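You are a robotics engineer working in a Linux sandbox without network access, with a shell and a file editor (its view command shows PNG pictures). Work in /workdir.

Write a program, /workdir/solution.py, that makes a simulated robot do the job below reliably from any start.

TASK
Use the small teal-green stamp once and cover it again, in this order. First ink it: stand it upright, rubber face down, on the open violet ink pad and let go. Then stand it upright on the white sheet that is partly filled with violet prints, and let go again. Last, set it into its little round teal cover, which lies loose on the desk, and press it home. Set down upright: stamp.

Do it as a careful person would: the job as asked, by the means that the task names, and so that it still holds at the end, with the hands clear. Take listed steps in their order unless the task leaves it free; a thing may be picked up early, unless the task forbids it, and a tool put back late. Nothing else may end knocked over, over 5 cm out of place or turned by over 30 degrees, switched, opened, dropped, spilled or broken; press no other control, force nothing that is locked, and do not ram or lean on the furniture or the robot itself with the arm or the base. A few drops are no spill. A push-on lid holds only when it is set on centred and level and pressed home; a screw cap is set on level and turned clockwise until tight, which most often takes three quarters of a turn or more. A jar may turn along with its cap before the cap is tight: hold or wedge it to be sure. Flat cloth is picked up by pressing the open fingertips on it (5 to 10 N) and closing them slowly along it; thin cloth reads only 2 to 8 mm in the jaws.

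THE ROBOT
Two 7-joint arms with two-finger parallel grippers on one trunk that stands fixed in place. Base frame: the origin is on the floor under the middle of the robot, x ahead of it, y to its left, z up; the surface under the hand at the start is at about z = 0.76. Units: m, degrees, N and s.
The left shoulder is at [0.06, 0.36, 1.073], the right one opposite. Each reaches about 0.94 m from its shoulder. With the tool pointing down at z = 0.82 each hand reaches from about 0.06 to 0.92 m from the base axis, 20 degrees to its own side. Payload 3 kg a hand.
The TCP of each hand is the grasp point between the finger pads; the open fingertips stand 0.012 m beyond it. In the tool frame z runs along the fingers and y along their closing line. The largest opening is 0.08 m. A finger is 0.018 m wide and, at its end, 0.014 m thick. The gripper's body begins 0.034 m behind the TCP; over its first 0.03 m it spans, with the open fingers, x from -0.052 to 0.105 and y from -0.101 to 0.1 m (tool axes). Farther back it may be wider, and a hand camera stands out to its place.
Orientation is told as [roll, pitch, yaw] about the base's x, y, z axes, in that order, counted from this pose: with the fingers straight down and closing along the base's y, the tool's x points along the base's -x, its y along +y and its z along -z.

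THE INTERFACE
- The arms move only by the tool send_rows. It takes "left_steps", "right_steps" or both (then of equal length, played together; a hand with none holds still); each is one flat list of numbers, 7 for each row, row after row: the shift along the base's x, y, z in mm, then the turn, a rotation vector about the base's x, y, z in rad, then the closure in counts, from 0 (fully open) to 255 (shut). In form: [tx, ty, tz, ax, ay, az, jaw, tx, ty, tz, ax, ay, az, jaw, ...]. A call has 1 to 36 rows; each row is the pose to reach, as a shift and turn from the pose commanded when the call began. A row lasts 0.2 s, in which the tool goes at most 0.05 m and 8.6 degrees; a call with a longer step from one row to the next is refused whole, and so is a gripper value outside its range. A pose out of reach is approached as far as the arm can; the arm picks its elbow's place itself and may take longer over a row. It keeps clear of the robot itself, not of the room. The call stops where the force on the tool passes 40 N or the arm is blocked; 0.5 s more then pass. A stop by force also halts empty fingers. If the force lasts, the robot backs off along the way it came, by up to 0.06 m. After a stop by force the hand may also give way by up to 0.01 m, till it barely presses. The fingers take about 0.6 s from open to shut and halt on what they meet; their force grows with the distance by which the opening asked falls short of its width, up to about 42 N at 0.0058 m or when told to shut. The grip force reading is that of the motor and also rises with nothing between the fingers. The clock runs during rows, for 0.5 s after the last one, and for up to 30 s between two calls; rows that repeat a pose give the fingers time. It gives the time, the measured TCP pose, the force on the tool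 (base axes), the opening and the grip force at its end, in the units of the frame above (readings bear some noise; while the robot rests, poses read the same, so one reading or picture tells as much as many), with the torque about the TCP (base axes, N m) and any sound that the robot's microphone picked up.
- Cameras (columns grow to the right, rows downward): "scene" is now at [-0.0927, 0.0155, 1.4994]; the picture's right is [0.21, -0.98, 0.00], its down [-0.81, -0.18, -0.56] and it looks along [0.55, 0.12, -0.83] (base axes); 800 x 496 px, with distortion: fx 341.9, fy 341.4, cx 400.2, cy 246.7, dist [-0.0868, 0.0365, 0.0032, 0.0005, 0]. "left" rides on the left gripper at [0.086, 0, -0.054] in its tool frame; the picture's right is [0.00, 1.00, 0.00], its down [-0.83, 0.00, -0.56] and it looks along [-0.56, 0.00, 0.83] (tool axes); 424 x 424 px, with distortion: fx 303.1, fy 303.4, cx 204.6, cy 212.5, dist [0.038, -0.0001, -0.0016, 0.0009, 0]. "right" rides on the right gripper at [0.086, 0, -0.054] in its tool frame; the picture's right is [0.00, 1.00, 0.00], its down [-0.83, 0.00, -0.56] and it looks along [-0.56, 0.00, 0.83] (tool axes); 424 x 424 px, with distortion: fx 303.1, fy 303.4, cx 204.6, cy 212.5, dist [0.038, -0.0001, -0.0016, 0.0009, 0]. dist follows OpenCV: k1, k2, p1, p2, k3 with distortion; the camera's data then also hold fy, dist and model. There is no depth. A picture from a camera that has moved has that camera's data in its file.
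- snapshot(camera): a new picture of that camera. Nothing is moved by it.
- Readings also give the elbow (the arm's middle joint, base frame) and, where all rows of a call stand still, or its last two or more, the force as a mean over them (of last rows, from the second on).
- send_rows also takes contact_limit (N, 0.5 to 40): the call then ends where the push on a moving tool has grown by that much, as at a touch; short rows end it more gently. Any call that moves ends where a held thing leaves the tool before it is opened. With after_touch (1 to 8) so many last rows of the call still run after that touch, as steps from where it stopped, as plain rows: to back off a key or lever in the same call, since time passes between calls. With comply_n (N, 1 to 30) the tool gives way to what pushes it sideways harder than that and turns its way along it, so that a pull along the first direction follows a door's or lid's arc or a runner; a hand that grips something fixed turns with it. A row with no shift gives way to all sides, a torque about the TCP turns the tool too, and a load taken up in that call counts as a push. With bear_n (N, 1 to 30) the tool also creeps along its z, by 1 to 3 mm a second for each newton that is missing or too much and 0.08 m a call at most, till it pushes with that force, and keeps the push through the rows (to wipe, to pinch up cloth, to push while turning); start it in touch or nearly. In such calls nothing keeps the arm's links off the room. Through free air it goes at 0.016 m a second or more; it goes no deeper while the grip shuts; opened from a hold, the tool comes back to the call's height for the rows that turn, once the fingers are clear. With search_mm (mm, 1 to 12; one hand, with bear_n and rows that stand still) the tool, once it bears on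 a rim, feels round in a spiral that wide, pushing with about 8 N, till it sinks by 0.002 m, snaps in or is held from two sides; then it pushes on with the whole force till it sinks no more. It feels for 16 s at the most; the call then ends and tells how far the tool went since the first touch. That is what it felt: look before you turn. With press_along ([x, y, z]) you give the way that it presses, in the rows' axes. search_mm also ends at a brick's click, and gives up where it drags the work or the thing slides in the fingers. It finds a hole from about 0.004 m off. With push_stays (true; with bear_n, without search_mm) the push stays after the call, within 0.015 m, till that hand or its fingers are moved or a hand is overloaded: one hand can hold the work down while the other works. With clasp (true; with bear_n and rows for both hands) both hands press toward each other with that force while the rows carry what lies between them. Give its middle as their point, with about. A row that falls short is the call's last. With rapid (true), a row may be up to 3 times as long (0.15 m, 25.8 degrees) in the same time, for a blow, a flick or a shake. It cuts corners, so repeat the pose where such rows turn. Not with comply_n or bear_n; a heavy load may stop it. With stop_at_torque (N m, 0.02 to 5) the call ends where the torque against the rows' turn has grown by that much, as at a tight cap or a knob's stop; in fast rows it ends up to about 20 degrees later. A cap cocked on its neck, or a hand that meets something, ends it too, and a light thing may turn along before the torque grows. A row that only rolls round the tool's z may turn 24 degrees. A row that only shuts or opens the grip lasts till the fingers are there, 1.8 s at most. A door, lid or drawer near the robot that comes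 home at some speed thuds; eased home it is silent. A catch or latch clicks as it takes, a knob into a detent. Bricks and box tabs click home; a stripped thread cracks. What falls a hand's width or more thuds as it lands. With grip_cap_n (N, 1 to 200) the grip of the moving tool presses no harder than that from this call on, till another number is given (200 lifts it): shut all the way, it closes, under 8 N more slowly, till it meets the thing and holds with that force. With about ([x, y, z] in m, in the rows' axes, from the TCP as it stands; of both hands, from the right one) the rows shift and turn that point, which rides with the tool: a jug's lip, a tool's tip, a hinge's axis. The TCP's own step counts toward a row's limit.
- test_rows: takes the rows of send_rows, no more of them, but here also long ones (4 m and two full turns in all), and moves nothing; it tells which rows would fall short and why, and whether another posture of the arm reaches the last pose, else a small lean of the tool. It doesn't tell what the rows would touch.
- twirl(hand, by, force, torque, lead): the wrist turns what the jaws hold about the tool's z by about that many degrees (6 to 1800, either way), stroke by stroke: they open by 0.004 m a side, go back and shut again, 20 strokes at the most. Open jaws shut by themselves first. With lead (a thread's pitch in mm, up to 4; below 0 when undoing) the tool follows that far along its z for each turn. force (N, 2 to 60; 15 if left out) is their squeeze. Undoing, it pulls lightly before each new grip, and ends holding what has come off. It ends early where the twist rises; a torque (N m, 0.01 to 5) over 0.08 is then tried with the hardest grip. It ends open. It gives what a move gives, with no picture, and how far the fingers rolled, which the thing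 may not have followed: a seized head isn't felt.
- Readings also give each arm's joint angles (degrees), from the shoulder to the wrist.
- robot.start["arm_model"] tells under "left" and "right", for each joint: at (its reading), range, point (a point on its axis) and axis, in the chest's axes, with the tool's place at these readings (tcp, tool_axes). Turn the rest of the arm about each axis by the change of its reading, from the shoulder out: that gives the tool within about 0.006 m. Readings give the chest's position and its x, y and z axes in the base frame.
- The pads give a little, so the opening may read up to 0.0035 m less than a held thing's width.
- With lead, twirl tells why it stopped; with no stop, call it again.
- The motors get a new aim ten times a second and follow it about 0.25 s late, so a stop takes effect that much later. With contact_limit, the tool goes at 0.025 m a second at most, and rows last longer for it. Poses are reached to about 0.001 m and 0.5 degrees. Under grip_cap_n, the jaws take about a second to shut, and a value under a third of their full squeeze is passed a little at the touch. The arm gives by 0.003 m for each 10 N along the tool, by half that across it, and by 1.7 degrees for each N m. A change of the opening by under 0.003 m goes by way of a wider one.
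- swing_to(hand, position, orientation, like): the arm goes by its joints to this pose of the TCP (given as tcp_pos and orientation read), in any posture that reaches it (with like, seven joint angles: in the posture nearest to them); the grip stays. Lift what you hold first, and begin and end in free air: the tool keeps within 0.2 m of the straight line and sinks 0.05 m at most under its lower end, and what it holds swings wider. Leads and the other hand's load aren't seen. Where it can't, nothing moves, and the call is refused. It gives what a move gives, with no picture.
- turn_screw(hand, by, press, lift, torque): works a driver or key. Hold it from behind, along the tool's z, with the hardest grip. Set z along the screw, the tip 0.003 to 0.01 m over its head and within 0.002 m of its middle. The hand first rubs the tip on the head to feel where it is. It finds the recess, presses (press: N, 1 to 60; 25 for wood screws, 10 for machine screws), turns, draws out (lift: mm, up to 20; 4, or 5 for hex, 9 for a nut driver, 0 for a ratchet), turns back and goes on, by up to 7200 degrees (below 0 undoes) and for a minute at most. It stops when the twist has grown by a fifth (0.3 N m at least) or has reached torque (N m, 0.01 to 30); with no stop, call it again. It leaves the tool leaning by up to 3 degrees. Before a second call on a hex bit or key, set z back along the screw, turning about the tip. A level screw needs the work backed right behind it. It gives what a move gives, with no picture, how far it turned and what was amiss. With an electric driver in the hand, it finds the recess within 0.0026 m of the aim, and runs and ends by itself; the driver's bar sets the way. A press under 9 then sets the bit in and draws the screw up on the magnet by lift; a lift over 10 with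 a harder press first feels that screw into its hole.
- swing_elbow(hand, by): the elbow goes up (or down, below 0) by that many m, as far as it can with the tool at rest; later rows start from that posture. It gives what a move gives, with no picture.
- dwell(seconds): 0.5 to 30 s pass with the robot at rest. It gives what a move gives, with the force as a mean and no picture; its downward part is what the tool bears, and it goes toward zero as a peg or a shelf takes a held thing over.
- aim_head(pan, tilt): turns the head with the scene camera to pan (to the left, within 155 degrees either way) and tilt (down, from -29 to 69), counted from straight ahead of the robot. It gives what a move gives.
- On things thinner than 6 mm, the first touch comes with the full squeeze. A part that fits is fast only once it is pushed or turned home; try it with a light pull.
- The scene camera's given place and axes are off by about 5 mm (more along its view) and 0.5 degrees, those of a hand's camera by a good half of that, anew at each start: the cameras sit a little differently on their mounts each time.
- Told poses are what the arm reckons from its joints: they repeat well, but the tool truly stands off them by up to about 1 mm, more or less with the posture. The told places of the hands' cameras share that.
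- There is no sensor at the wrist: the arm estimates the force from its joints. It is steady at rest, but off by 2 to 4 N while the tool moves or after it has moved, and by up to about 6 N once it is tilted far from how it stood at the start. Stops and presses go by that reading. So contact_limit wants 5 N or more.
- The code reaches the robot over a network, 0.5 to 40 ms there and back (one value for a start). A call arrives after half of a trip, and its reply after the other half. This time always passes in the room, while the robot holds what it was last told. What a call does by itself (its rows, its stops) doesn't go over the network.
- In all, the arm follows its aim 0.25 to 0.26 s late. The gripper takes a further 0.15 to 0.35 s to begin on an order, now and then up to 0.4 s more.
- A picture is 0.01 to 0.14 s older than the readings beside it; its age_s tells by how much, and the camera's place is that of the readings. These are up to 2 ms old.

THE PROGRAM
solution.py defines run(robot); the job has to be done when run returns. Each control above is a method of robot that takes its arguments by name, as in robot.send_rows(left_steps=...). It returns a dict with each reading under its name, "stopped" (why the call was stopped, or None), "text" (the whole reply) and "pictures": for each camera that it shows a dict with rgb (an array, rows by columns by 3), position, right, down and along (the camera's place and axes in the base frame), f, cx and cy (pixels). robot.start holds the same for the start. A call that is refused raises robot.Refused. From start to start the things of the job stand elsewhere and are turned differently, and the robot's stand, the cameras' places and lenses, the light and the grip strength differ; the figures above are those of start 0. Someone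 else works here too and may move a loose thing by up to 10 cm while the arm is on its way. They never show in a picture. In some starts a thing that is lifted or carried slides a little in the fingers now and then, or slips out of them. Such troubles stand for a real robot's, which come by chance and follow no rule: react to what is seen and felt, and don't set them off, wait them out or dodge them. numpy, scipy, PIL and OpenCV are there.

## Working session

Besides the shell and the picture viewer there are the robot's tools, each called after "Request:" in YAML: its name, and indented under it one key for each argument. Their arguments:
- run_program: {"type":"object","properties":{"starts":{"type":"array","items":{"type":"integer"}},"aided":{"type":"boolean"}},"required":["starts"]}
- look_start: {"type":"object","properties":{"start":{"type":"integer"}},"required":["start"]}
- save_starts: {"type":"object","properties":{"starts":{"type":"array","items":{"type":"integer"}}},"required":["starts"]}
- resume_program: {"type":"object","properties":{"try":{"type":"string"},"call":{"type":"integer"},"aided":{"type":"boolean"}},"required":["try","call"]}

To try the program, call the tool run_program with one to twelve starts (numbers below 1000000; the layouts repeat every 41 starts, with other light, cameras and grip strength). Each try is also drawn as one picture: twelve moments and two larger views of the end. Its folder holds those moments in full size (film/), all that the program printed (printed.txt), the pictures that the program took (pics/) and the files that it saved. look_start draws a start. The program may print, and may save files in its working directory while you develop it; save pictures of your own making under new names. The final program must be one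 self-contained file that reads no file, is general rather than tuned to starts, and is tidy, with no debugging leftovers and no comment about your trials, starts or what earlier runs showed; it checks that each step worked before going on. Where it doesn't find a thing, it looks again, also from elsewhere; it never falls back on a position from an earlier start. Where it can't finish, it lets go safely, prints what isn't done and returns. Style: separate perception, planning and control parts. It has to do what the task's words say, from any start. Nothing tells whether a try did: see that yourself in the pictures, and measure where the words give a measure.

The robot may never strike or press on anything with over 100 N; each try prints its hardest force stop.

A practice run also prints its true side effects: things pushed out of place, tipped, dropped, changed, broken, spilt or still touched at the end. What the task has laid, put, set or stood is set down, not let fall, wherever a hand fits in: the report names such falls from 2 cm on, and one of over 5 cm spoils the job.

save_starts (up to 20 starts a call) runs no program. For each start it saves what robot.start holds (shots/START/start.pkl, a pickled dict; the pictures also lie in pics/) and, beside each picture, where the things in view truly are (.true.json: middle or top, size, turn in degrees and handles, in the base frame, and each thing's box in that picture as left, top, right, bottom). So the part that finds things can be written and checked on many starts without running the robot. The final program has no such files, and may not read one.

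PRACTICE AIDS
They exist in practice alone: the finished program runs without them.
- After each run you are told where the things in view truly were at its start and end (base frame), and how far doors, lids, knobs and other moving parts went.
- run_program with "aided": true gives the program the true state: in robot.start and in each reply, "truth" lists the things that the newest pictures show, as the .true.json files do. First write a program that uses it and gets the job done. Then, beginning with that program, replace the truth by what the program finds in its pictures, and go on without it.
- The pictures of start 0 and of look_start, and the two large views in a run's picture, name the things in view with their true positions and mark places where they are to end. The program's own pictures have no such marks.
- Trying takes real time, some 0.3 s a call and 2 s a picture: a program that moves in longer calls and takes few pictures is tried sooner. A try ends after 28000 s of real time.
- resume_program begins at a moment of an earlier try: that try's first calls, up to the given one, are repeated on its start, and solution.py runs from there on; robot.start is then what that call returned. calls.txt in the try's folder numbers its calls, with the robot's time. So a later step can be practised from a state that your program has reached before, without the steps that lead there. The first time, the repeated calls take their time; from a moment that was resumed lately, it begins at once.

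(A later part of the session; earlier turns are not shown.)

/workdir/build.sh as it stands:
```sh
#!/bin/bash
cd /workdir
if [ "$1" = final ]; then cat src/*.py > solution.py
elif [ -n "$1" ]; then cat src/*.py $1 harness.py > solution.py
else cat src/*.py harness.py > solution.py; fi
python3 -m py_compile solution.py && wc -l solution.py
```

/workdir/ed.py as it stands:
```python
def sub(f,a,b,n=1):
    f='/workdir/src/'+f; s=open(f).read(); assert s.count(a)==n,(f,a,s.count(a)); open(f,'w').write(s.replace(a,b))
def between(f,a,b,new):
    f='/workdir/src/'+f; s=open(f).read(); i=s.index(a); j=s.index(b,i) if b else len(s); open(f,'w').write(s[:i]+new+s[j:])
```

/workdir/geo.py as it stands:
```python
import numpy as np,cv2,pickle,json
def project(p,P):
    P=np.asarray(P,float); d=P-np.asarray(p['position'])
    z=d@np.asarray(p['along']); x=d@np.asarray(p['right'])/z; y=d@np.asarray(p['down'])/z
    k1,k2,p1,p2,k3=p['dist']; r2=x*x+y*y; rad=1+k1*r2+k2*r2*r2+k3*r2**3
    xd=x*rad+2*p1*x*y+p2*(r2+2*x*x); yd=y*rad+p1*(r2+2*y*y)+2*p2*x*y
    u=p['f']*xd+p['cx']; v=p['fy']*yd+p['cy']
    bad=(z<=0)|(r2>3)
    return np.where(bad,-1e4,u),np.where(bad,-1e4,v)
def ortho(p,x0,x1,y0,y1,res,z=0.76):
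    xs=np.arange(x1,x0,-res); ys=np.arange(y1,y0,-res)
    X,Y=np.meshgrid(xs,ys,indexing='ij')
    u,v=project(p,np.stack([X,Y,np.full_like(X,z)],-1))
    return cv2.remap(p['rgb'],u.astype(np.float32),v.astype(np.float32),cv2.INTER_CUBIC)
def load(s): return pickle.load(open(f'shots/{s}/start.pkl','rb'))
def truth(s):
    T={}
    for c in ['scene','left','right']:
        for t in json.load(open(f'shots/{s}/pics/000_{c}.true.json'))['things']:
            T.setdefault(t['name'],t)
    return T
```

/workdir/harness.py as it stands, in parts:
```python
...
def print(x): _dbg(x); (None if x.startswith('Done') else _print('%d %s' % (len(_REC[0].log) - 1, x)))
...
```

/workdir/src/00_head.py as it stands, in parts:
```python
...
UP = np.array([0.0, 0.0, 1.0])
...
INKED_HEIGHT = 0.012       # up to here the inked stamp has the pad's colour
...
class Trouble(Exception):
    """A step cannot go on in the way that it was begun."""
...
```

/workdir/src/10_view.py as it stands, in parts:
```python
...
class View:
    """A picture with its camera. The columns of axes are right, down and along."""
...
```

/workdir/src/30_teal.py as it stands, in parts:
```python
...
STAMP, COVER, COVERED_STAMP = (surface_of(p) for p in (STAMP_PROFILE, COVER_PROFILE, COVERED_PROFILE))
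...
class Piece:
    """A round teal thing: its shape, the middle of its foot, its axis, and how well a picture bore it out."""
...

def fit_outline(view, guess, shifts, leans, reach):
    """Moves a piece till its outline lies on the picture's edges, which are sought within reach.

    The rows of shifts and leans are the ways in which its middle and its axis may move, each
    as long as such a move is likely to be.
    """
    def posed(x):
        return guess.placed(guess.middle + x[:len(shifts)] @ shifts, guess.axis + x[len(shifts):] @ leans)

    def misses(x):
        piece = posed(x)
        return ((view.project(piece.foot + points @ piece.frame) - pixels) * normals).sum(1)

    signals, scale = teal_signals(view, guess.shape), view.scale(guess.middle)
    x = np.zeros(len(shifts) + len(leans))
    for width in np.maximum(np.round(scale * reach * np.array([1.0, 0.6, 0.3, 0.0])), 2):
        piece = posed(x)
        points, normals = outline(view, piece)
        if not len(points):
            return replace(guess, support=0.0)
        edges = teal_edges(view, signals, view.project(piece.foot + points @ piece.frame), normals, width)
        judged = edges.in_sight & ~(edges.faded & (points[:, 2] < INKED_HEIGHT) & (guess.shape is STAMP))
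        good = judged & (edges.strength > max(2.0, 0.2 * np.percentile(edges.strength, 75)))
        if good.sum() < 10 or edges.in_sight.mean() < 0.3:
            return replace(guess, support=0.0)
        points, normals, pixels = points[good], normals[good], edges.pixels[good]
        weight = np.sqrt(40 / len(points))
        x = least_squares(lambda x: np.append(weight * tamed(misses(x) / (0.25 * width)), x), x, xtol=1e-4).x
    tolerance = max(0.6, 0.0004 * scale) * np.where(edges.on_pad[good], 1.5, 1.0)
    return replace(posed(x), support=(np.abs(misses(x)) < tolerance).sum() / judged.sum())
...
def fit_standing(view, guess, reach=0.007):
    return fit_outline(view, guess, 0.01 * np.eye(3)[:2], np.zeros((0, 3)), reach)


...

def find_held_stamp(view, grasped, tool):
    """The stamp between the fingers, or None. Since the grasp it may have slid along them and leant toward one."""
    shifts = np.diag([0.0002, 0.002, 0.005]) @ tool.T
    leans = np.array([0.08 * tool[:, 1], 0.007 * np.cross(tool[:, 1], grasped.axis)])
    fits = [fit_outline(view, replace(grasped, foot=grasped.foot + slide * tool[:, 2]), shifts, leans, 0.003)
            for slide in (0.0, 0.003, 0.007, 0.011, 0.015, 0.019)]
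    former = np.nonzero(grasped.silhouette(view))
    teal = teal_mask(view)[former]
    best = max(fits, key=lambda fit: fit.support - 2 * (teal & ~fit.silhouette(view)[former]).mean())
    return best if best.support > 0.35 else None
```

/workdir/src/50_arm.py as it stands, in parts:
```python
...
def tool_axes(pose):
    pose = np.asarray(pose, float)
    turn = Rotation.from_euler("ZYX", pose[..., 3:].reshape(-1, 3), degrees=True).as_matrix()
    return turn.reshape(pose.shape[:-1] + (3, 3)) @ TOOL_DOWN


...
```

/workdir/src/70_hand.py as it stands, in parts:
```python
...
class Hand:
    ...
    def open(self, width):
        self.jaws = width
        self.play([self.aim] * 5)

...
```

```bash
cd /workdir && cat src/70_hand.py src/80_job.py
```

```text
# ----------------------------------------------------------------------------
# Control: the robot's calls
# ----------------------------------------------------------------------------
ROWS_A_CALL = 20
SETTLING_ROWS = 3
LIGHT_GRIP = 10.0           # for carrying: squeezed hard, a tapered thing that slips shoots off like a pip
FIRM_GRIP = 25.0            # for pressing
TOUCH_FORCE = 6.0
CREEP = 0.025               # the pace at which a row is a millimetre long


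class Body:
    """The robot with its latest readings."""

    def __init__(self, robot):
        self.robot, self.readings = robot, robot.start
        self.sounds = ""

    def act(self, control, **arguments):
        try:
            self.readings = getattr(self.robot, control)(**arguments)
        except self.robot.Refused as refusal:
            raise Trouble(f"the robot refused a move ({refusal})") from refusal
        self.sounds += "".join(line for line in self.readings["text"].splitlines() if line.startswith("heard"))
        return self.readings

    def picture(self, camera):
        return View.of(self.robot.snapshot(camera=camera)["pictures"][camera])


class Hand:
    """One arm with its gripper and camera."""

    def __init__(self, body, name):
        start = body.robot.start
        self.body, self.name = body, name
        self.arm = Arm(start["arm_model"][name], start["chest position"], start["chest axes"])
        self.aim = np.zeros(6)
        self.aim = self.pose
        self.jaws = FULL_OPENING
        told, tool = View.of(start["pictures"][name]), tool_axes(self.pose)
        self.camera_place, self.camera_axes = (told.position - self.pose[:3]) @ tool, tool.T @ told.axes
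        self.correction = None

    def reading(self, what):
        return self.body.readings[f"{self.name}_{what}"]

    @property
    def pose(self):
        """The measured pose, with as many whole turns of yaw as the aim has."""
        roll, pitch, yaw = self.reading("orientation")
        return make_poses(self.reading("tcp_pos"), yaw + 360 * round((self.aim[3] - yaw) / 360), pitch, roll)

    @property
    def holding(self):
        return self.jaws == 0 and self.reading("opening") > 0.010

    @property
    def twisted(self):
        """Whether the elbow has wandered far to one side, as it does over many moves."""
        return abs(self.reading("joint angles")[2]) > 45

    def planner(self, obstacles):
        return Planner(self.arm, np.radians(self.reading("joint angles")), self.aim, self.reading("opening"), obstacles)

    def dress(self, view):
        """A picture of this hand's camera, placed by the measured pose and with the fingers blanked."""
        tcp, tool = self.pose[:3], tool_axes(self.pose)
        view = replace(view, position=tcp + tool @ self.camera_place, axes=tool @ self.camera_axes)
        if self.correction is not None:
            view = view.corrected(self.correction)
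        slack = 0.004 if self.correction is None else 0.0
        return view.without([tcp + corners @ tool.T for corners in finger_solids(self.reading("opening"), slack)])

    def look(self):
        return self.dress(self.body.picture(self.name))

    def play(self, poses, **options):
        """Sends poses as rows. Tells why they were cut short, or None."""
        origin, counts = self.aim, float(np.clip(255 * (1 - self.jaws / FULL_OPENING), 0, 255))
        for first in range(0, len(poses), ROWS_A_CALL):
            part = np.array(poses[first:first + ROWS_A_CALL])
            turns = Rotation.from_matrix(tool_axes(part) @ tool_axes(self.aim).T).as_rotvec()
            rows = np.column_stack([1000 * (part[:, :3] - self.aim[:3]), turns, np.full(len(part), counts)])
            stopped = self.body.act("send_rows", **{f"{self.name}_steps": rows.ravel().tolist()}, **options)["stopped"]
            self.aim = self.pose if stopped else part[-1]
            if stopped:
                if "blocked" in stopped:
                    self.retrace(np.array([origin, *poses[:first + ROWS_A_CALL]]))
                return stopped
        return None

    def retrace(self, poses):
        """Goes back by a few of the poses among which the arm was stopped."""
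        reached = np.argmin(leg_lengths(as_paths(poses, self.aim)))
        self.play(poses[:reached][:-4:-1])

    def move(self, path, pace=1.0, settle=SETTLING_ROWS, **options):
        """Follows a path, halting briefly at its corners. Tells why it was cut short, or None."""
        poses, last = [], self.aim
        for goal in np.reshape(path, (-1, 6)):
            count = int(np.ceil(leg_lengths(np.array([last, goal]))[0] / pace - 1e-3))
            if count:
                poses += [*np.linspace(last, goal, count + 1)[1:], goal]
            last = goal
        return self.play(poses + [last] * settle, **options)

    def travel(self, path, pace=1.0, **options):
        """Follows a path through free air, and makes sure of having got there."""
        if path is None:
            raise Trouble(f"the {self.name} arm has no clear way")
        stopped = self.move(path, pace, **options)
        if stopped:
            raise (Blocked if "blocked" in stopped else Trouble)(f"the {self.name} arm was {stopped}")
        miss, self.aim = np.linalg.norm((self.pose - self.aim)[:3]), self.pose
        if miss > 0.004:
            raise Trouble(f"the {self.name} arm fell short")

    def feel_to(self, pose):
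        """Goes slowly to a pose close to things. Tells whether it got there without a touch."""
        stopped = self.move(pose, 0.08, contact_limit=10.0)
        self.aim = self.pose
        return not stopped

    def open(self, width):
        self.jaws = width
        self.play([self.aim] * 5)

    def grip(self, force):
        """Shuts the jaws with that force and tells the width of what they hold."""
        rows = 4 if self.holding else 10
        self.jaws = 0.0
        self.play([self.aim] * rows, grip_cap_n=force)
        return self.reading("opening")

    def touch_down(self, depth, force=TOUCH_FORCE):
        """Creeps down until it feels that force; False if there was nothing within that depth."""
        return bool(self.move(shifted(self.aim, -depth * UP), CREEP, settle=0, contact_limit=force))

    def dab(self, depth, gap=0.0):
        """Closes a gap, pushes down in one stroke and eases off. Tells whether it met something firm.

        Paper creeps away under a lingering light touch, so none is made.
        """
        near = shifted(self.aim, -max(gap - 0.001, 0) * UP)
        if self.play([near, near, shifted(self.aim, -(gap + depth) * UP)]):
            return self.holding
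        give = self.pose[2] - self.aim[2]
        self.play([shifted(self.aim, (give + 0.001) * UP)])
        return give > 0.002

    def raise_elbow(self):
        self.body.act("swing_elbow", hand=self.name, by=0.2)
        self.aim = self.pose


# ----------------------------------------------------------------------------
# The job
# ----------------------------------------------------------------------------
PATIENCE = 12               # the weight of trouble at which a step is given up
CARRY_PACE = 0.4
LINE_UP_GAP = 0.005
DAB_DEPTH = 0.006           # the arm gives by this much, and so presses with about 10 N
HOME_DEPTHS = (0.007, 0.013)
RIM_SHIFTS = np.array([(0, 0), (2, 0), (-2, 0), (0, 2), (0, -2)]) / 1000
CALIBRATION_LOOKS = ((0.26, 10.0, -45.0), (0.15, 34.0, -45.0), (0.15, 34.0, 45.0), (0.26, 22.0, 45.0))
CLOSE_LOOKS = ((0.22, 22.0, 0.0), (0.26, 32.0, 60.0), (0.26, 32.0, -60.0))


class Job:
    def __init__(self, robot):
        self.body = Body(robot)
        self.hand, self.other = Hand(self.body, "left"), Hand(self.body, "right")
        self.stamp, self.pad, self.sheet, self.cover = Stamp(), Pad(), Sheet(), Cover()
        self.map = None             # the obstacles, without the teal stamp
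        self.clearings = None       # places where there is room to lay it down
        self.grasped = None         # the stamp in the tool's frame, as it was gripped
        self.held = None            # the same as it sits now
        self.cover_misses = 0
        self.troubles = 0           # what has gone wrong in the present step, in weights of trouble

    @property
    def desk(self):
        return self.map.desk

    @property
    def capped(self):
        return "snap" in self.body.sounds

    @property
    def carried(self):
        return in_base(self.held, self.hand.pose)

    def planner(self, hand=None):
        """A planner for an empty hand, which keeps clear of the stamp too."""
        obstacles = self.map
        if self.stamp.piece:
            top = self.stamp.piece.surface[..., 2].max()
            obstacles = obstacles.changed(self.stamp.piece.middle, 0.014, top - DESK_Z)
        return (hand or self.hand).planner(obstacles)

    # Looking around ---------------------------------------------------------
    def first_sight_of_desk(self):
        pictures = self.body.robot.start["pictures"]
        views = [View.of(pictures["scene"])] + [h.dress(View.of(pictures[h.name])) for h in (self.hand, self.other)]
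        for pan in (0.0, 35.0, -35.0, None):
            desk = find_desk(views)
            if desk:
                return desk
            if pan is not None:
                self.body.act("aim_head", pan=pan, tilt=50.0)
                views.append(self.body.picture("scene"))
        raise Trouble("the desk is not in sight")

    def looks(self, stations):
        """Views from those stations (point, distance, lean, turn) that the empty hand can get to."""
        for station in stations:
            if self.hand.twisted and self.desk.room(self.hand.pose[:3]) > 0.25:
                self.hand.raise_elbow()
            path = self.planner().route_to_view(*station)
            if path is not None:
                self.hand.travel(path)
                yield self.hand.look()

    def row_of_stations(self, ahead, distance, lean=10.0, turn=0.0):
        desk = self.desk
        return [(desk.place(desk.near + ahead, desk.wall - aside), distance, lean, turn)
                for aside in np.arange(0.18, 0.63, 0.11)]

    def search(self, thing, near=None):
        """Looks for a thing near a point or where it was last seen, then all over the desk from several sides."""
        near = thing.place if near is None else near
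        stations = [] if near is None else [(near, *look) for look in CLOSE_LOOKS]
        stations += self.row_of_stations(0.14, 0.3, 25.0, -50.0) + self.row_of_stations(0.38, 0.3, 25.0, 50.0)[::-1]
        stations += self.row_of_stations(0.25, 0.42, 20.0, 30.0)
        views = []
        for view in self.looks(stations):
            views.append(view)
            if thing.find(views[-5:], self.desk):
                return
        raise DeadEnd(f"{thing.name} is nowhere to be seen")

    def seek_stamp(self, near=None):
        """Finds the stamp, and has a better look if it turns up far from where it was sought."""
        lost = LostStamp(self.cover)
        self.search(lost, near)
        if near is None or apart(lost.place, near) > 0.035:
            self.search(lost)
        self.stamp.piece = lost.piece

    def calibrate(self, earlier=()):
        """Finds out how the camera sits on the hand, from views of the prints."""
        views = [*earlier, *self.looks((self.sheet.prints, *look) for look in CALIBRATION_LOOKS)]
        self.hand.correction = calibrate(views, self.sheet.prints)

    def work_with(self, hand, idle):
        """Parks the idle arm and brings the working one in front of the body."""
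        idle.travel(self.planner(idle).route_to_rest(0.14))
        self.hand, self.other = hand, idle
        hand.travel(self.planner().route_to_rest(-0.14))
        hand.raise_elbow()

    def survey(self):
        self.map = self.map or Obstacles(self.first_sight_of_desk())
        self.work_with(self.hand, self.other)
        views = list(self.looks(self.row_of_stations(0.25, 0.42)))
        if not views:
            raise Trouble("the arm has no way to look over the desk")
        self.map = Obstacles(find_desk(views) or self.desk)
        if not self.sheet.find(views, self.desk):
            self.search(self.sheet)
        self.calibrate(views[-2:])
        if self.hand.correction is not None:
            views = [view.corrected(self.hand.correction) for view in views]
        self.map = Obstacles(self.desk, self.map.patch, tall_things(views, self.desk, self.map.patch))
        self.clearings = find_clearings(views, self.desk, self.map.patch)
        for view in views:
            for piece, _ in find_pieces(view, self.desk):
                self.map = self.map.changed(piece.middle, 0.024, 0.0)
        for thing in (self.pad, self.cover):
            if not thing.find(views, self.desk):
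                self.search(thing)
        if not self.stamp.find(views, self.desk):
            self.seek_stamp()

    # Picking up -------------------------------------------------------------
    def plan_carry(self, plan):
        """What plan makes of the working hand's planner, after a change of hands if only the other is up to it."""
        carry = plan(self.planner())
        if carry is None and plan(self.planner(self.other)):
            self.work_with(self.other, self.hand)
            if self.hand.correction is None:
                self.calibrate()
            carry = plan(self.planner())
        if carry is None:
            raise DeadEnd("neither arm has a way to move the stamp")
        return carry

    def spot_stamp(self, expected):
        """Makes sure that the stamp is still under the open hand, and tells how far it is from where expected."""
        found = self.stamp.find([self.cover.hidden_in(self.hand.look())], self.desk) and self.stamp.piece
        if not found or apart(found.middle, expected.middle) > 0.012 or found.axis @ expected.axis < 0.95:
            raise Trouble("the stamp is not where it was")
        return found.middle - expected.middle

    def take(self, hold):
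        hand, expected = self.hand, self.stamp.piece
        hand.jaws = hold.opening
        hand.travel(hold.approach)
        grasp = shifted(hold.grasp, self.spot_stamp(expected))
        hand.travel(shifted(grasp, 0.04 * UP), 0.5)
        if hand.feel_to(grasp):
            hand.feel_to(shifted(hold.grasp, self.spot_stamp(expected)))
        elif not expected.fallen or hand.aim[2] > grasp[2] + 0.008:
            raise Trouble("the hand met something on its way down to the stamp")
        if not 0.012 < hand.grip(LIGHT_GRIP) < hold.opening - 0.003:
            hand.open(hold.opening)
            raise Trouble("the fingers missed the stamp")
        self.grasped = self.held = in_tool(self.stamp.piece, hand.pose)

    def pick_up(self, target):
        """Takes the standing stamp and brings it to over the target."""
        carry = self.plan_carry(lambda planner: planner.carry(self.stamp.place, target.place, self.map))
        self.take(carry.hold)
        self.hand.travel([*carry.transfer[:-1], peeking_pose(carry.transfer[-1])], CARRY_PACE)

    def stand_up(self):
        """Sets the fallen stamp back on its face, or else lays it so that the next attempt can."""
        carry = self.plan_carry(lambda planner: planner.rescue(self.stamp.piece, self.clearings, self.map))
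        self.take(carry.hold)
        end = resting_pose(carry.transfer[-1], self.held, carry.goal)
        self.hand.travel(carry.transfer + self.hand.aim - carry.hold.grasp, CARRY_PACE)
        self.hand.feel_to(end)
        laid_flat = self.carried.tilt > 2 * SELF_RIGHTING
        self.let_go(carry.goal[2])
        if laid_flat or not self.stamp.find([self.hand.look()], self.desk):
            raise Trouble("the stamp does not stand yet")

    # Setting down -----------------------------------------------------------
    def look_holding(self):
        """Sees how the stamp sits in the fingers now. Gives the view with the stamp blanked."""
        view, pose = self.hand.look(), self.hand.pose
        stamp = find_held_stamp(view, in_base(self.grasped, pose), tool_axes(pose))
        if stamp is None:
            self.put_back()
            raise Trouble("the stamp was not seen in the fingers")
        self.held = in_tool(stamp, pose)
        return view.without([stamp.surface])

    def hover_over(self, place):
        path = self.hand.planner(self.map).onward(place)
        if path is not None:
            self.hand.grip(LIGHT_GRIP)
            self.hand.travel([*path[:-1], peeking_pose(path[-1])], CARRY_PACE)
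        return path is not None

    def look_round(self, target):
        """Looks for the target under the lifted stamp, and then from a ring of places round about."""
        ring = iter(target.place + 0.08 * heading(np.arange(0.0, 360.0, 60.0)))
        views = [self.look_holding()]
        while not target.find(views, self.desk):
            if not any(self.hover_over(place) for place in ring):
                return False
            views.append(self.look_holding())
        return True

    def close_in(self, target):
        """Gets the stamp over the target as it lies now."""
        for _ in range(4):
            if not self.look_round(target):
                break
            if apart(self.hand.aim, peeking_pose(placed(self.hand.aim, target.place))) < 0.02:
                return
            if not self.hover_over(target.place):
                break
        self.put_back()
        self.search(target)
        raise Trouble(f"{target.name} had to be sought with an empty hand")

    def line_up(self, target, offset, tolerance):
        """Holds the stamp upright with its foot that far from the target's place, making up for slides."""
        hand = self.hand
        for _ in range(3):
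            stamp, foot = self.carried, target.place + offset
            if apart(stamp.foot, foot) < tolerance and abs(stamp.foot[2] - foot[2]) < 0.002:
                return
            pose = upright_pose(hand.aim, self.held, foot)
            if stamp.tilt < 2 or not hand.planner(self.map).is_clear(pose):
                pose = shifted(hand.aim, foot - stamp.foot)
            if not hand.feel_to(pose):
                raise Trouble("the stamp was stopped before it was lined up")
            hand.grip(FIRM_GRIP)
            view = self.look_holding()
            if target is self.cover and target.is_exposed(view) and not target.find([view], self.desk):
                raise Trouble("the cover is no longer seen under the stamp")

    def height_over(self, target):
        return self.carried.foot[2] - target.place[2]

    def press_on(self, target):
        """Presses the rubber face on the pad or the sheet."""
        self.line_up(target, LINE_UP_GAP * UP, 0.004)
        if not self.hand.dab(DAB_DEPTH, self.height_over(target)) or self.height_over(target) > 0.005:
            raise Trouble(f"{target.name} was not felt where it should be")

    def seat_in_cover(self):
        """Lowers the stamp into the cover, a little to one side after a miss. False if it lands on the rim."""
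        hand, rim = self.hand, COVER_RIM - COVER_FLOOR
        aside = RIM_SHIFTS[self.cover_misses % len(RIM_SHIFTS)] @ heading(hand.aim[3] + np.array([0.0, 90.0]))
        self.line_up(self.cover, aside + (rim + LINE_UP_GAP) * UP, 0.001)
        if not hand.touch_down(rim + LINE_UP_GAP + 0.012) or not hand.holding:
            raise Trouble("the cover was not felt")
        if not self.capped:
            self.look_holding()
        return self.capped or self.height_over(self.cover) < 0.0023

    def press_into_cover(self):
        """Presses the stamp home, and harder if no snap is heard. A miss may turn it in the fingers: it is put back."""
        if self.seat_in_cover():
            for depth in HOME_DEPTHS:
                self.hand.dab(depth)
                if self.capped:
                    return
        self.cover_misses += 1
        self.put_back()
        raise Trouble("the cover did not snap on")

    def let_go(self, level):
        self.stamp.piece = Piece(COVERED_STAMP if self.capped else STAMP, np.append(self.carried.foot[:2], level), UP)
        self.hand.open(max(GRASP_OPENING, self.hand.reading("opening") + 0.014))
        self.held = None
        self.hand.travel(shifted(self.hand.aim, HOVER * UP), 0.4)

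    def put_back(self):
        """Stands the held stamp where it came from, or else right where it is."""
        origin = self.stamp.piece
        if self.hover_over(origin.foot):
            self.hand.feel_to(resting_pose(self.hand.aim, self.held, origin.foot))
        else:
            self.hand.touch_down(self.carried.level - DESK_Z + 0.01)
        self.let_go(origin.level)

    def confirm(self, target):
        seen = self.stamp.find([self.hand.look()], self.desk)
        if not (seen and (self.capped or target.bears(self.stamp.piece))):
            raise Trouble(f"the stamp is not seen standing on {target.name}")

    # The steps --------------------------------------------------------------
    def back_off(self):
        """Lifts the hand clear, and finds the stamp again if the hand does not hold it."""
        hand = self.hand
        if hand.holding:
            hand.grip(LIGHT_GRIP)       # fingers that have just lost the stamp take a while to shut
        if hand.holding and not self.stamp.piece.fallen:
            hand.travel(raised(hand.aim, DESK_Z + CARRY_HEIGHTS[0] + GRASP_HEIGHT), 0.3)
            return
        if self.held:
            if hand.holding:
                hand.touch_down(self.carried.level - DESK_Z + 0.003)
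            self.let_go(DESK_Z)
        hand.travel(raised(hand.aim, DESK_Z + CRUISE_HEIGHT), 0.4)
        self.seek_stamp(self.stamp.place)

    def set_on(self, target):
        if not self.hand.holding:
            self.pick_up(target)
        self.close_in(target)
        if target is self.cover:
            self.press_into_cover()
        else:
            self.press_on(target)
        self.let_go(DESK_Z if self.capped else target.place[2])

    def bring(self, target):
        """Stands the stamp on a target and lets go, from whatever state an earlier attempt has left."""
        if self.troubles:
            self.back_off()
        if self.stamp.piece.fallen:
            self.stand_up()
        if not self.capped:
            self.set_on(target)
        self.confirm(target)

    def persist(self, name, step):
        """Does a step, and tries again after what goes wrong."""
        self.troubles = 0
        while self.troubles < PATIENCE:
            try:
                return step()
            except Trouble as trouble:
                print(f"Trying to {name}: {trouble}.")
                self.troubles += trouble.weight
                if isinstance(trouble, Blocked):
                    self.map = Obstacles(self.desk.cramped(WALL_DOUBT), self.map.patch, self.map.heights)
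        raise Trouble("too many attempts failed")

    def empty_hand(self):
        if self.hand.holding:
            self.put_back()

    def withdraw(self):
        if self.map:
            self.hand.travel(raised(self.hand.aim, DESK_Z + CRUISE_HEIGHT), 0.4)
            self.hand.travel(self.planner().route_to_rest(-0.14))


def run(robot):
    job = Job(robot)
    steps = [("look over the desk", job.survey),
             ("ink the stamp", lambda: job.bring(job.pad)),
             ("stamp the sheet", lambda: job.bring(job.sheet)),
             ("cover the stamp", lambda: job.bring(job.cover))]
    try:
        while steps:
            job.persist(*steps[0])
            print(f"Done: {steps.pop(0)[0]}.")
    except Exception as trouble:        # whatever it was, the stamp is put down and the hand is cleared
        print(f"Gave up: {trouble}. Not done: {', '.join(name for name, _ in steps)}.")
    for ending in (job.empty_hand, job.withdraw):
        try:
            ending()
        except Trouble as trouble:
            print(f"While getting the hand clear: {trouble}.")
```

```bash
cd /workdir && cat t47.py t48.py mk_held2.py harness.py replay.py
```

```text
from dev import *
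import sys
d='runs/'+sys.argv[1]
S=[s for s in calibrated(d) if s[0]=='left']
log=runlog(d); idx=[i for i,(n,k,r) in enumerate(log) if n=='snapshot']
by=dict(zip(idx,S)); ims=[]; ims2=[]
for c in map(int,sys.argv[2:]):
    _,v,T,r,_=by[c]; true=Piece(STAMP,np.array(T[ST]['centre'])-UP*0.02005,UP)
    o=r['left_orientation']; pose=make_poses(r['left_tcp_pos'],o[2],o[1],o[0]); g=Piece(STAMP,pose[:3]-0.03*UP,UP)
    tool=tool_axes(pose); shifts = np.diag([0.0002, 0.002, 0.005]) @ tool.T
    leans = np.array([0.08 * tool[:, 1], 0.007 * np.cross(tool[:, 1], g.axis)])
    fits=[fit_outline(v, replace(g, foot=g.foot + s * tool[:, 2]), shifts, leans, 0.003) for s in (0.0, 0.003, 0.007, 0.011, 0.015, 0.019)]
    print(c,'true slide %.1f'%(1000*(g.foot-true.foot)[2]),T[ST]['tilt'],r['left_opening'],[(round(1000*(g.foot-f.foot)[2],1),round(float(f.support),2)) for f in fits])
    ims.append(label(draw(v,[true],260),str(c))); sg=teal_signals(v,STAMP)
    ims2.append(draw(replace(v,rgb=np.dstack([sg[...,0]*2+90,sg[...,1]*1.5+50,sg[...,2]*150+40])),[true],260))
save('a',tile(ims+ims2,len(ims)))
from dev import *
import dev
D=sum([pickle.load(open('held2_%d.pkl'%k,'rb')) for k in (0,1)],[])
R={False:[],True:[]}
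for name,i,v,pose,centre,inked in D:
    v=View(**{**v,'rgb':v['rgb'].astype(np.float32)}); true=Piece(STAMP,centre-0.02005*UP,UP)
    pts,n=outline(v,true); sg=teal_signals(v,STAMP); e=teal_edges(v,sg,v.project(true.foot+pts@true.frame),n,4)
    k=e.in_sight&e.on_pad&(pts[:,2]<INKED_HEIGHT)
    if k.sum()<5: continue
    within,beyond=v.sample(sg,np.array([e.pixels-2*n,e.pixels+2*n]))[0][...,2]
    body=np.median(sg[...,2][true.silhouette(v)&v.clear])
    R[inked].append((body,np.median(within[k]),np.median(within[k])-body,np.median(beyond[k]),e.faded[k].mean()))
for k,r in R.items(): print('inked',k,len(r)); print(np.percentile(r,[0,5,50,95,100],axis=0).T)
from dev import *
import sys,re
k=int(sys.argv[1]); out=[]
for j,d in enumerate(sorted(glob.glob('runs/02[6-9]*')+glob.glob('runs/03*'))):
    if j%2!=k or not os.path.exists(d+'/debug.txt'): continue
    txt=open(d+'/debug.txt').read()
    if 'look_holding' not in txt: continue
    try: S=calibrated(d)
    except Exception: continue
    log=runlog(d); idx=[i for i,(n_,k_,r) in enumerate(log) if n_=='snapshot']; by=dict(zip(idx,S))
    dab=[int(m[1]) for m in re.finditer(r'(\d+) dab',txt)]+[9999]
    for i in idx:
        c,v,T,r,_=by[i]
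        if c!='left' or ST not in T or PA not in T or not 0.012<r['left_opening']<0.021 or T[ST]['tilt']>8: continue
        if apart(np.array(T[ST]['centre']),np.array(T[PA]['centre']))>0.09: continue
        o=r['left_orientation']; out.append((d[5:],i,replace(v,rgb=v.rgb.astype(np.uint8)),make_poses(r['left_tcp_pos'],o[2],o[1],o[0]),np.array(T[ST]['centre']),i>dab[0]))
pickle.dump([(a,b,vars(v),p,c,k_) for a,b,v,p,c,k_ in out],open('held2_%d.pkl'%k,'wb')); print(len(out),sum(o[-1] for o in out))


# ---- practice only ----
import pickle as _pickle, time as _time, traceback as _traceback
np.set_printoptions(precision=1, suppress=True, linewidth=200)
_REC = [None]
_DBG = open('debug.txt', 'w'); _print = print
def _dbg(x): _print(x, file=_DBG, flush=True)
def print(x): _dbg(x); (None if x.startswith('Done') else _print('%d %s' % (len(_REC[0].log) - 1, x)))
class _Recorder:
    def __init__(s, robot):
        s._r = robot; s.start = robot.start; s.Refused = robot.Refused; s.log = [('start', {}, s._strip(robot.start))]
        s.truth = {}; s._note(robot.start)
    def _strip(s, reply):
        r = dict(reply); r['pictures'] = {c: {k: v for k, v in p.items() if k != 'rgb'} for c, p in reply.get('pictures', {}).items()}
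        return r
    def _note(s, reply):
        t = reply.get('truth') or []
        for x in (t['things'] if isinstance(t, dict) else t): s.truth[x['name']] = x
    def __getattr__(s, name):
        f = getattr(s._r, name)
        def call(**k):
            r = f(**k); s.log.append((name, k, s._strip(r))); s._note(r)
            extra = [x for x in r['text'].split('\n') if x.startswith(('heard', 'stopped')) or 'reach' in x]
            if extra and name != 'swing_elbow': _dbg('   [%d %s] %s' % (len(s.log) - 1, name, ' | '.join(x[:90] for x in extra)))
            return r
        return call
def _err(piece, name):
    t = _REC[0].truth.get(name)
    return '' if not t or piece is None else 'err %s true tilt %s' % (1000 * (piece.middle - t['centre']), t.get('tilt'))
def _wrap(cls, name, after):
    f = getattr(cls, name)
    def g(self, *a, **k):
        r = f(self, *a, **k); _dbg('  %3d %s %s' % (len(_REC[0].log) - 1, name, after(self, r, *a))); return r
    setattr(cls, name, g)
def _held(j, r):
    s = j.carried
    return 'foot %s axis %s sup %.2f open %.1f z %.1f tilt %.1f %s' % (1000 * j.held.foot, 57.3 * j.held.axis[:2], s.support, 1000 * j.hand.reading('opening'), 1000 * (s.foot[2] - DESK_Z), s.tilt, _err(s, 'teal smile stamp'))
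_wrap(Job, 'look_holding', _held)
_wrap(Job, 'calibrate', lambda j, r, *a: None if j.hand.correction is None else 1000 * j.hand.correction)
_wrap(Job, 'plan_carry', lambda j, c, t: '%s pitch %d>%d yaw %d>%d z %.3f cost %d' % (j.hand.name, c.transfer[0, 4], c.transfer[-1, 4], c.transfer[0, 3], c.transfer[-1, 3], c.transfer[0, 2], c.cost))
Stamp.find = Cover.find = TealThing.find
_wrap(Stamp, 'find', lambda s, r, *a: 'stamp %s' % r + (' %s tilt %d sup %.2f %s' % (1000 * s.place, s.piece.tilt, s.piece.support, _err(s.piece, 'teal smile stamp')) if r else ''))
_wrap(LostStamp, 'find', lambda s, r, *a: 'lost %s' % r + (' %s tilt %d level %.0f %s' % (1000 * s.place, s.piece.tilt, 1000 * (s.piece.level - DESK_Z), _err(s.piece, 'teal smile stamp')) if r else ''))
_wrap(Cover, 'find', lambda s, r, *a: 'cover %s' % r + (' %s sup %.2f %s' % (1000 * s.place, s.piece.support, _err(s.piece, 'cover of the teal stamp')) if r else ''))
_wrap(Pad, 'find', lambda s, r, *a: 'pad %s' % r + (' %s' % (1000 * s.place) if r else ''))
_wrap(Sheet, 'find', lambda s, r, *a: 'sheet %s' % r + (' %s' % (1000 * s.place) if r else ''))
_wrap(Hand, 'touch_down', lambda h, r, *a: '%s z %.1f F %s' % (r, 1000 * (h.pose[2] - DESK_Z), h.reading('ft_force')))
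_wrap(Hand, 'dab', lambda h, r, *a: '%s z %.1f F %s' % (r, 1000 * (h.pose[2] - DESK_Z), _REC[0].log[-2][2].get(h.name + '_ft_force')))
_run = run
def run(robot):
    rec = _REC[0] = _Recorder(robot); t = _time.process_time()
    try: _run(rec)
    except Exception: print(_traceback.format_exc())
    finally:
        print('calls, pictures %d, cpu %.0f' % (sum(n == 'snapshot' for n, _, _ in rec.log), _time.process_time() - t))
        _pickle.dump(rec.log, open('log.pkl', 'wb'))
import dev
from dev import *
class Stop(BaseException): pass
class Replay:
    class Refused(Exception): pass
    def __init__(s,log,upto): s.log=log; s.i=0; s.upto=upto; s.start=log[0][2]
    def __getattr__(s,name):
        def call(**k):
            if s.i>=s.upto: raise Stop()
            s.i+=1; n,kk,r=s.log[s.i]; assert n==name,(s.i,n,name); return r
        return call
def replay(d,upto):
    """The job as it was when about to make call upto+1."""
    log=runlog('runs/'+d); jobs=[]; init=Job.__init__
    def grab(self,robot): init(self,robot); jobs.append(self)
    Job.__init__=grab; dev.print=lambda *a:None
    try: run(Replay(log,upto))
    except Stop: pass
    Job.__init__=init; del dev.print
    T={}
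    for x in log[:upto+1]: T.update(things(x[2]))
    return jobs[0],T
```

```bash
cd /workdir && cat dev.py && cat > t49.py <<'EOF'
from dev import *
import dev,sys
k=int(sys.argv[1])
D=pickle.load(open('held2_%d.pkl'%k,'rb'))
out=[]
for name,i,v,pose,centre,inked in D:
    v=View(**{**v,'rgb':v['rgb'].astype(np.float32)})
    tool=tool_axes(pose)
    true=Piece(STAMP,centre-0.02005*UP,UP)
    g=Piece(STAMP,pose[:3]-0.03*UP,UP)
    row=[]
    for H in (0.012,-1):
        dev.INKED_HEIGHT=H
        s=find_held_stamp(v,g,tool)
        row.append([np.nan]*4 if s is None else [*(1000*(s.middle-centre)),s.support])
    out.append((name,i,inked,np.array(row)))
pickle.dump(out,open('o49_%d.pkl'%k,'wb'))
EOF
(python3 t49.py 0 & python3 t49.py 1; wait); python3 - <<'EOF'
import pickle,numpy as np
np.set_printoptions(precision=2,suppress=True,linewidth=200)
O=sum([pickle.load(open('/workdir/o49_%d.pkl'%k,'rb')) for k in (0,1)],[])
R=np.array([o[3] for o in O])
for j in (0,1):
    print(j,'none',np.isnan(R[:,j,0]).sum()); r=R[~np.isnan(R[:,j,0]),j]
    print(np.percentile(np.c_[np.hypot(r[:,0],r[:,1]),r[:,2:]],[0,2,10,50,90,98,100],axis=0).T)
for o in O:
    if np.isnan(o[3]).any() or np.abs(o[3][:,2]).max()>2.5: print(o[:3],o[3].ravel())
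EOF
```

```text
import glob,pickle,json,numpy as np,cv2
src=''.join(open(f).read() for f in sorted(glob.glob('/workdir/src/*.py')))
exec(compile(src,'sol','exec'))
from geo import load,truth
def true_desk(T):
    c=np.array(T['half stamped sheet']['own_corners']); turn=bearing(c[3]-c[0])-7.0
    m=c.mean(0); a=m@heading(turn); l=m@heading(turn+90)
    return turn,a-0.623+0.44,a-0.623+1.0,l+0.591
np.set_printoptions(precision=3,suppress=True,linewidth=200)
import os
def runlog(d):
    log=pickle.load(open(d+'/log.pkl','rb'))
    fs=sorted(glob.glob(d+'/pics/*.png'),key=lambda f:int(os.path.basename(f).split('_')[0]))
    rest=[f for f in fs if not os.path.basename(f).startswith('000_')]
    for c,p in log[0][2]['pictures'].items(): p['rgb']=cv2.imread(f'{d}/pics/000_{c}.png')[...,::-1].copy()
    for n,k,r in log[1:]:
        for c,p in r['pictures'].items():
            f=rest.pop(0); assert c in f,(f,c); p['rgb']=cv2.imread(f)[...,::-1].copy(); p['file']=f
    return log
class Fake:
    class Refused(Exception): pass
    def __init__(s,start): s.start=start
def things(r):
    t=r.get('truth') or []
    return {x['name']:x for x in (t['things'] if isinstance(t,dict) else t)}
def shots(d,corr=None):
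    """[(camera, view, truth, readings, file)] for each snapshot."""
    log=runlog(d); body=Body(Fake(log[0][2])); H={n:Hand(body,n) for n in ('left','right')}; T=things(log[0][2]); out=[]
    for n,c in (corr or {}).items(): H[n].correction=c
    for n,k,r in log[1:]:
        T={**T,**things(r)}
        if n=='snapshot':
            c=k['camera']; v=View.of(r['pictures'][c])
            out.append((c,H[c].dress(v) if c in H else v,T,body.readings,r['pictures'][c]['file']))
        elif 'left_tcp_pos' in r: body.readings=r
    return out
def save(name,im): cv2.imwrite('/workdir/v/'+name+'.png',np.clip(im,0,255).astype(np.uint8)[...,::-1] if im.ndim==3 else np.clip(im,0,255).astype(np.uint8))
def tile(ims,cols):
    ims=list(ims); h=max(i.shape[0] for i in ims); w=max(i.shape[1] for i in ims)
    ims=[np.pad(i,((0,h-i.shape[0]),(0,w-i.shape[1]),(0,0))) for i in ims]
    while len(ims)%cols: ims.append(np.zeros_like(ims[0]))
    return np.vstack([np.hstack(ims[i:i+cols]) for i in range(0,len(ims),cols)])
ST,CO,PA,SH='teal smile stamp','cover of the teal stamp','violet ink pad','half stamped sheet'
def calibrated(d):
    S=[s for s in shots(d) if s[0]=='left']; c=np.array(S[5][2][SH]['centre'])
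    x=calibrate([s[1] for s in S[3:9]],c)
    return shots(d,{'left':x})
def draw(view,pieces,size=240,half=None):
    p=pieces[0]; c=view.project(p.middle); half=half or int(0.034*303/np.linalg.norm(p.middle-view.position)); k=size/(2*half)
    M=np.array([[-k,0,size/2+k*c[0]],[0,-k,size/2+k*c[1]]])
    im=view.rgb*1.4; im[~view.clear]*=[1,.6,.6]
    im=cv2.warpAffine(im,M,(size,size),flags=cv2.INTER_CUBIC)
    for p,col in zip(pieces,[(255,255,0),(255,0,255),(255,255,255)]):
        pts,n=outline(view,p)
        for u in view.project(p.foot+pts@p.frame)@M[:,:2].T+M[:,2]: cv2.circle(im,(int(round(u[0])),int(round(u[1]))),0,col,-1)
    return im
def label(im,t):
    for i,l in enumerate(t.split('\n')): cv2.putText(im,l,(2,11+12*i),0,.38,(255,255,255))
    return im
0 none 2
[[ 0.06  0.19  0.33  0.83  1.65  3.69  5.16]
 [-2.39 -1.36 -0.61 -0.08  0.51  1.54  2.67]
 [ 0.58  0.72  0.85  1.    1.    1.    1.  ]]
1 none 0
[[ 0.01  0.13  0.31  0.83  1.76  3.75  5.18]
 [-2.53 -1.45 -0.63 -0.06  0.5   1.41  5.39]
 [ 0.6   0.71  0.83  1.    1.    1.    1.  ]]
('027_start22', 34, False) [ 3.49  1.84 -2.39  0.87  3.69  2.08 -2.53  0.79]
('028_start39', 30, False) [-0.95 -4.52  2.67  0.88 -1.25 -4.38  5.38  0.72]
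('028_start39', 32, False) [-1.17 -5.02  2.45  0.91 -1.71 -4.88  5.39  0.78]
('035_start83', 44, False) [  nan   nan   nan   nan -0.69  0.03  0.01  0.8 ]
('035_start83', 69, False) [  nan   nan   nan   nan -0.12 -0.64 -0.02  0.79]
```

```bash
cd /workdir && python3 t47.py 035_start83 41 44 66 69 && cp v/a.png v/a1.png && python3 t47.py 028_start39 30 32 && python3 -c "
import cv2,numpy as np
a=cv2.imread('v/a1.png');b=cv2.imread('v/a.png');cv2.imwrite('v/a.png',np.hstack([a,b]))"
```

```text
41 true slide -0.2 0 0.019 [(np.float64(-1.0), 1.0), (np.float64(-1.1), 0.96), (np.float64(5.7), 0.31), (np.float64(6.4), 0.29), (np.float64(5.9), 0.32), (np.float64(19.0), 0.0)]
44 true slide 0.0 0 0.0186 [(np.float64(0.0), 0.0), (np.float64(3.0), 0.0), (np.float64(6.0), 0.29), (np.float64(11.0), 0.0), (np.float64(15.0), 0.0), (np.float64(19.0), 0.0)]
66 true slide 0.5 1 0.0182 [(np.float64(-0.1), 0.58), (np.float64(-0.1), 0.5), (np.float64(6.5), 0.41), (np.float64(6.4), 0.39), (np.float64(6.9), 0.26), (np.float64(19.0), 0.0)]
69 true slide 0.2 1 0.0182 [(np.float64(0.0), 0.0), (np.float64(3.0), 0.0), (np.float64(6.7), 0.33), (np.float64(11.0), 0.0), (np.float64(15.0), 0.0), (np.float64(7.0), 0.33)]
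30 true slide 20.0 7 0.0133 [(np.float64(0.0), 0.0), (np.float64(13.6), 0.64), (np.float64(14.3), 0.6), (np.float64(16.9), 0.88), (np.float64(16.9), 0.81), (np.float64(16.9), 0.83)]
32 true slide 19.9 2 0.0133 [(np.float64(-0.3), 0.2), (np.float64(14.3), 0.71), (np.float64(14.3), 0.67), (np.float64(14.3), 0.64), (np.float64(17.1), 0.91), (np.float64(17.0), 0.83)]
```

View /workdir/v/a.png

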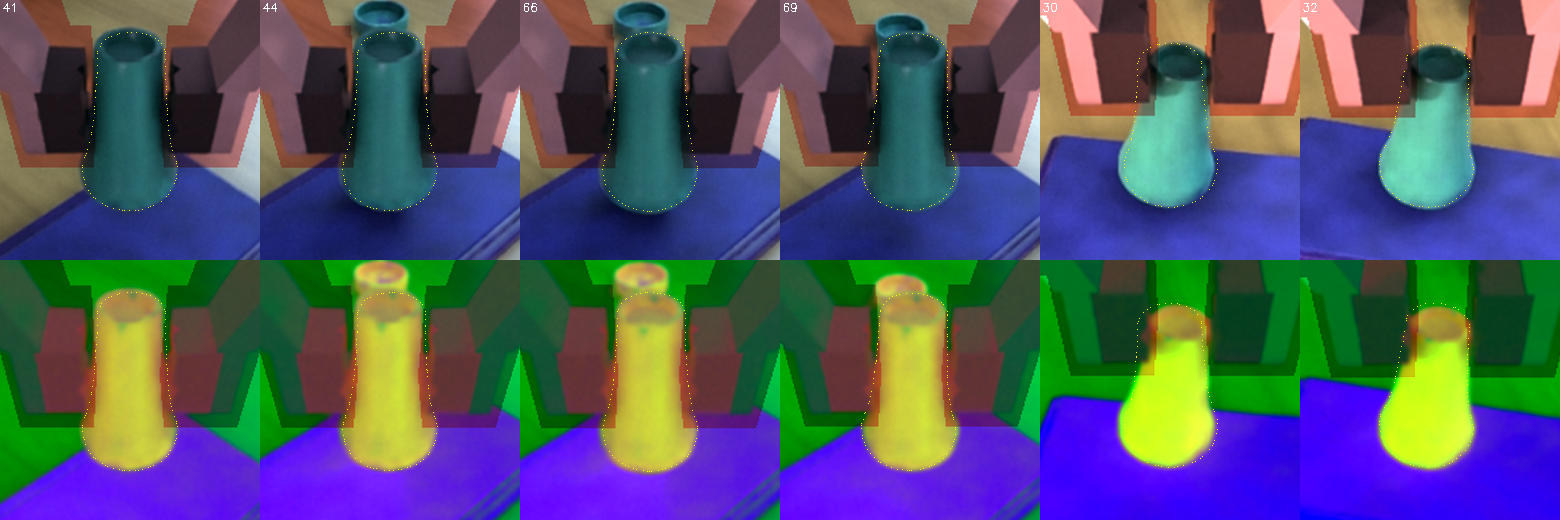

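```bash
cd /workdir && cp -r src src_bak5 && python3 - <<'EOF'
from ed import *
sub('30_teal.py','''def fit_outline(view, guess, shifts, leans, reach):''','''def fit_outline(view, guess, shifts, leans, reach, inked):''')
sub('30_teal.py','''    as long as such a move is likely to be.
''','''    as long as such a move is likely to be. The foot of a piece that may be inked is not told from the pad.
''')
sub('30_teal.py','''(points[:, 2] < INKED_HEIGHT) & (guess.shape is STAMP))''','''(points[:, 2] < INKED_HEIGHT) & inked)''')
sub('30_teal.py','''np.zeros((0, 3)), reach)''','''np.zeros((0, 3)), reach, guess.shape is STAMP)''')
sub('30_teal.py','''def find_held_stamp(view, grasped, tool):''','''def find_held_stamp(view, grasped, tool, inked):''')
sub('30_teal.py','''shifts, leans, 0.003)
''','''shifts, leans, 0.003, inked)
''')
sub('80_job.py','''tool_axes(pose))
        if stamp is None''','''tool_axes(pose), self.inked)
        if stamp is None''')
sub('80_job.py','''        self.cover_misses = 0
''','''        self.inked = False
        self.cover_misses = 0
''')
sub('80_job.py','''            raise Trouble(f"{target.name} was not felt where it should be")
''','''            raise Trouble(f"{target.name} was not felt where it should be")
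        self.inked = True
''')
EOF
grep -n "fit_outline\|find_held_stamp" src/*.py; ./build.sh; awk 'length>120{print FILENAME":"FNR": "length}' src/*.py
```

```text
src/30_teal.py:121:def fit_outline(view, guess, shifts, leans, reach, inked):
src/30_teal.py:186:    return fit_outline(view, guess, 0.01 * np.eye(3)[:2], np.zeros((0, 3)), reach, guess.shape is STAMP)
src/30_teal.py:245:def find_held_stamp(view, grasped, tool, inked):
src/30_teal.py:249:    fits = [fit_outline(view, replace(grasped, foot=grasped.foot + slide * tool[:, 2]), shifts, leans, 0.003, inked)
src/80_job.py:188:        stamp = find_held_stamp(view, in_base(self.grasped, pose), tool_axes(pose), self.inked)
1992 solution.py
src/25_calib.py:36: 123
src/40_flat.py:59: 121
src/60_plan.py:215: 123
```

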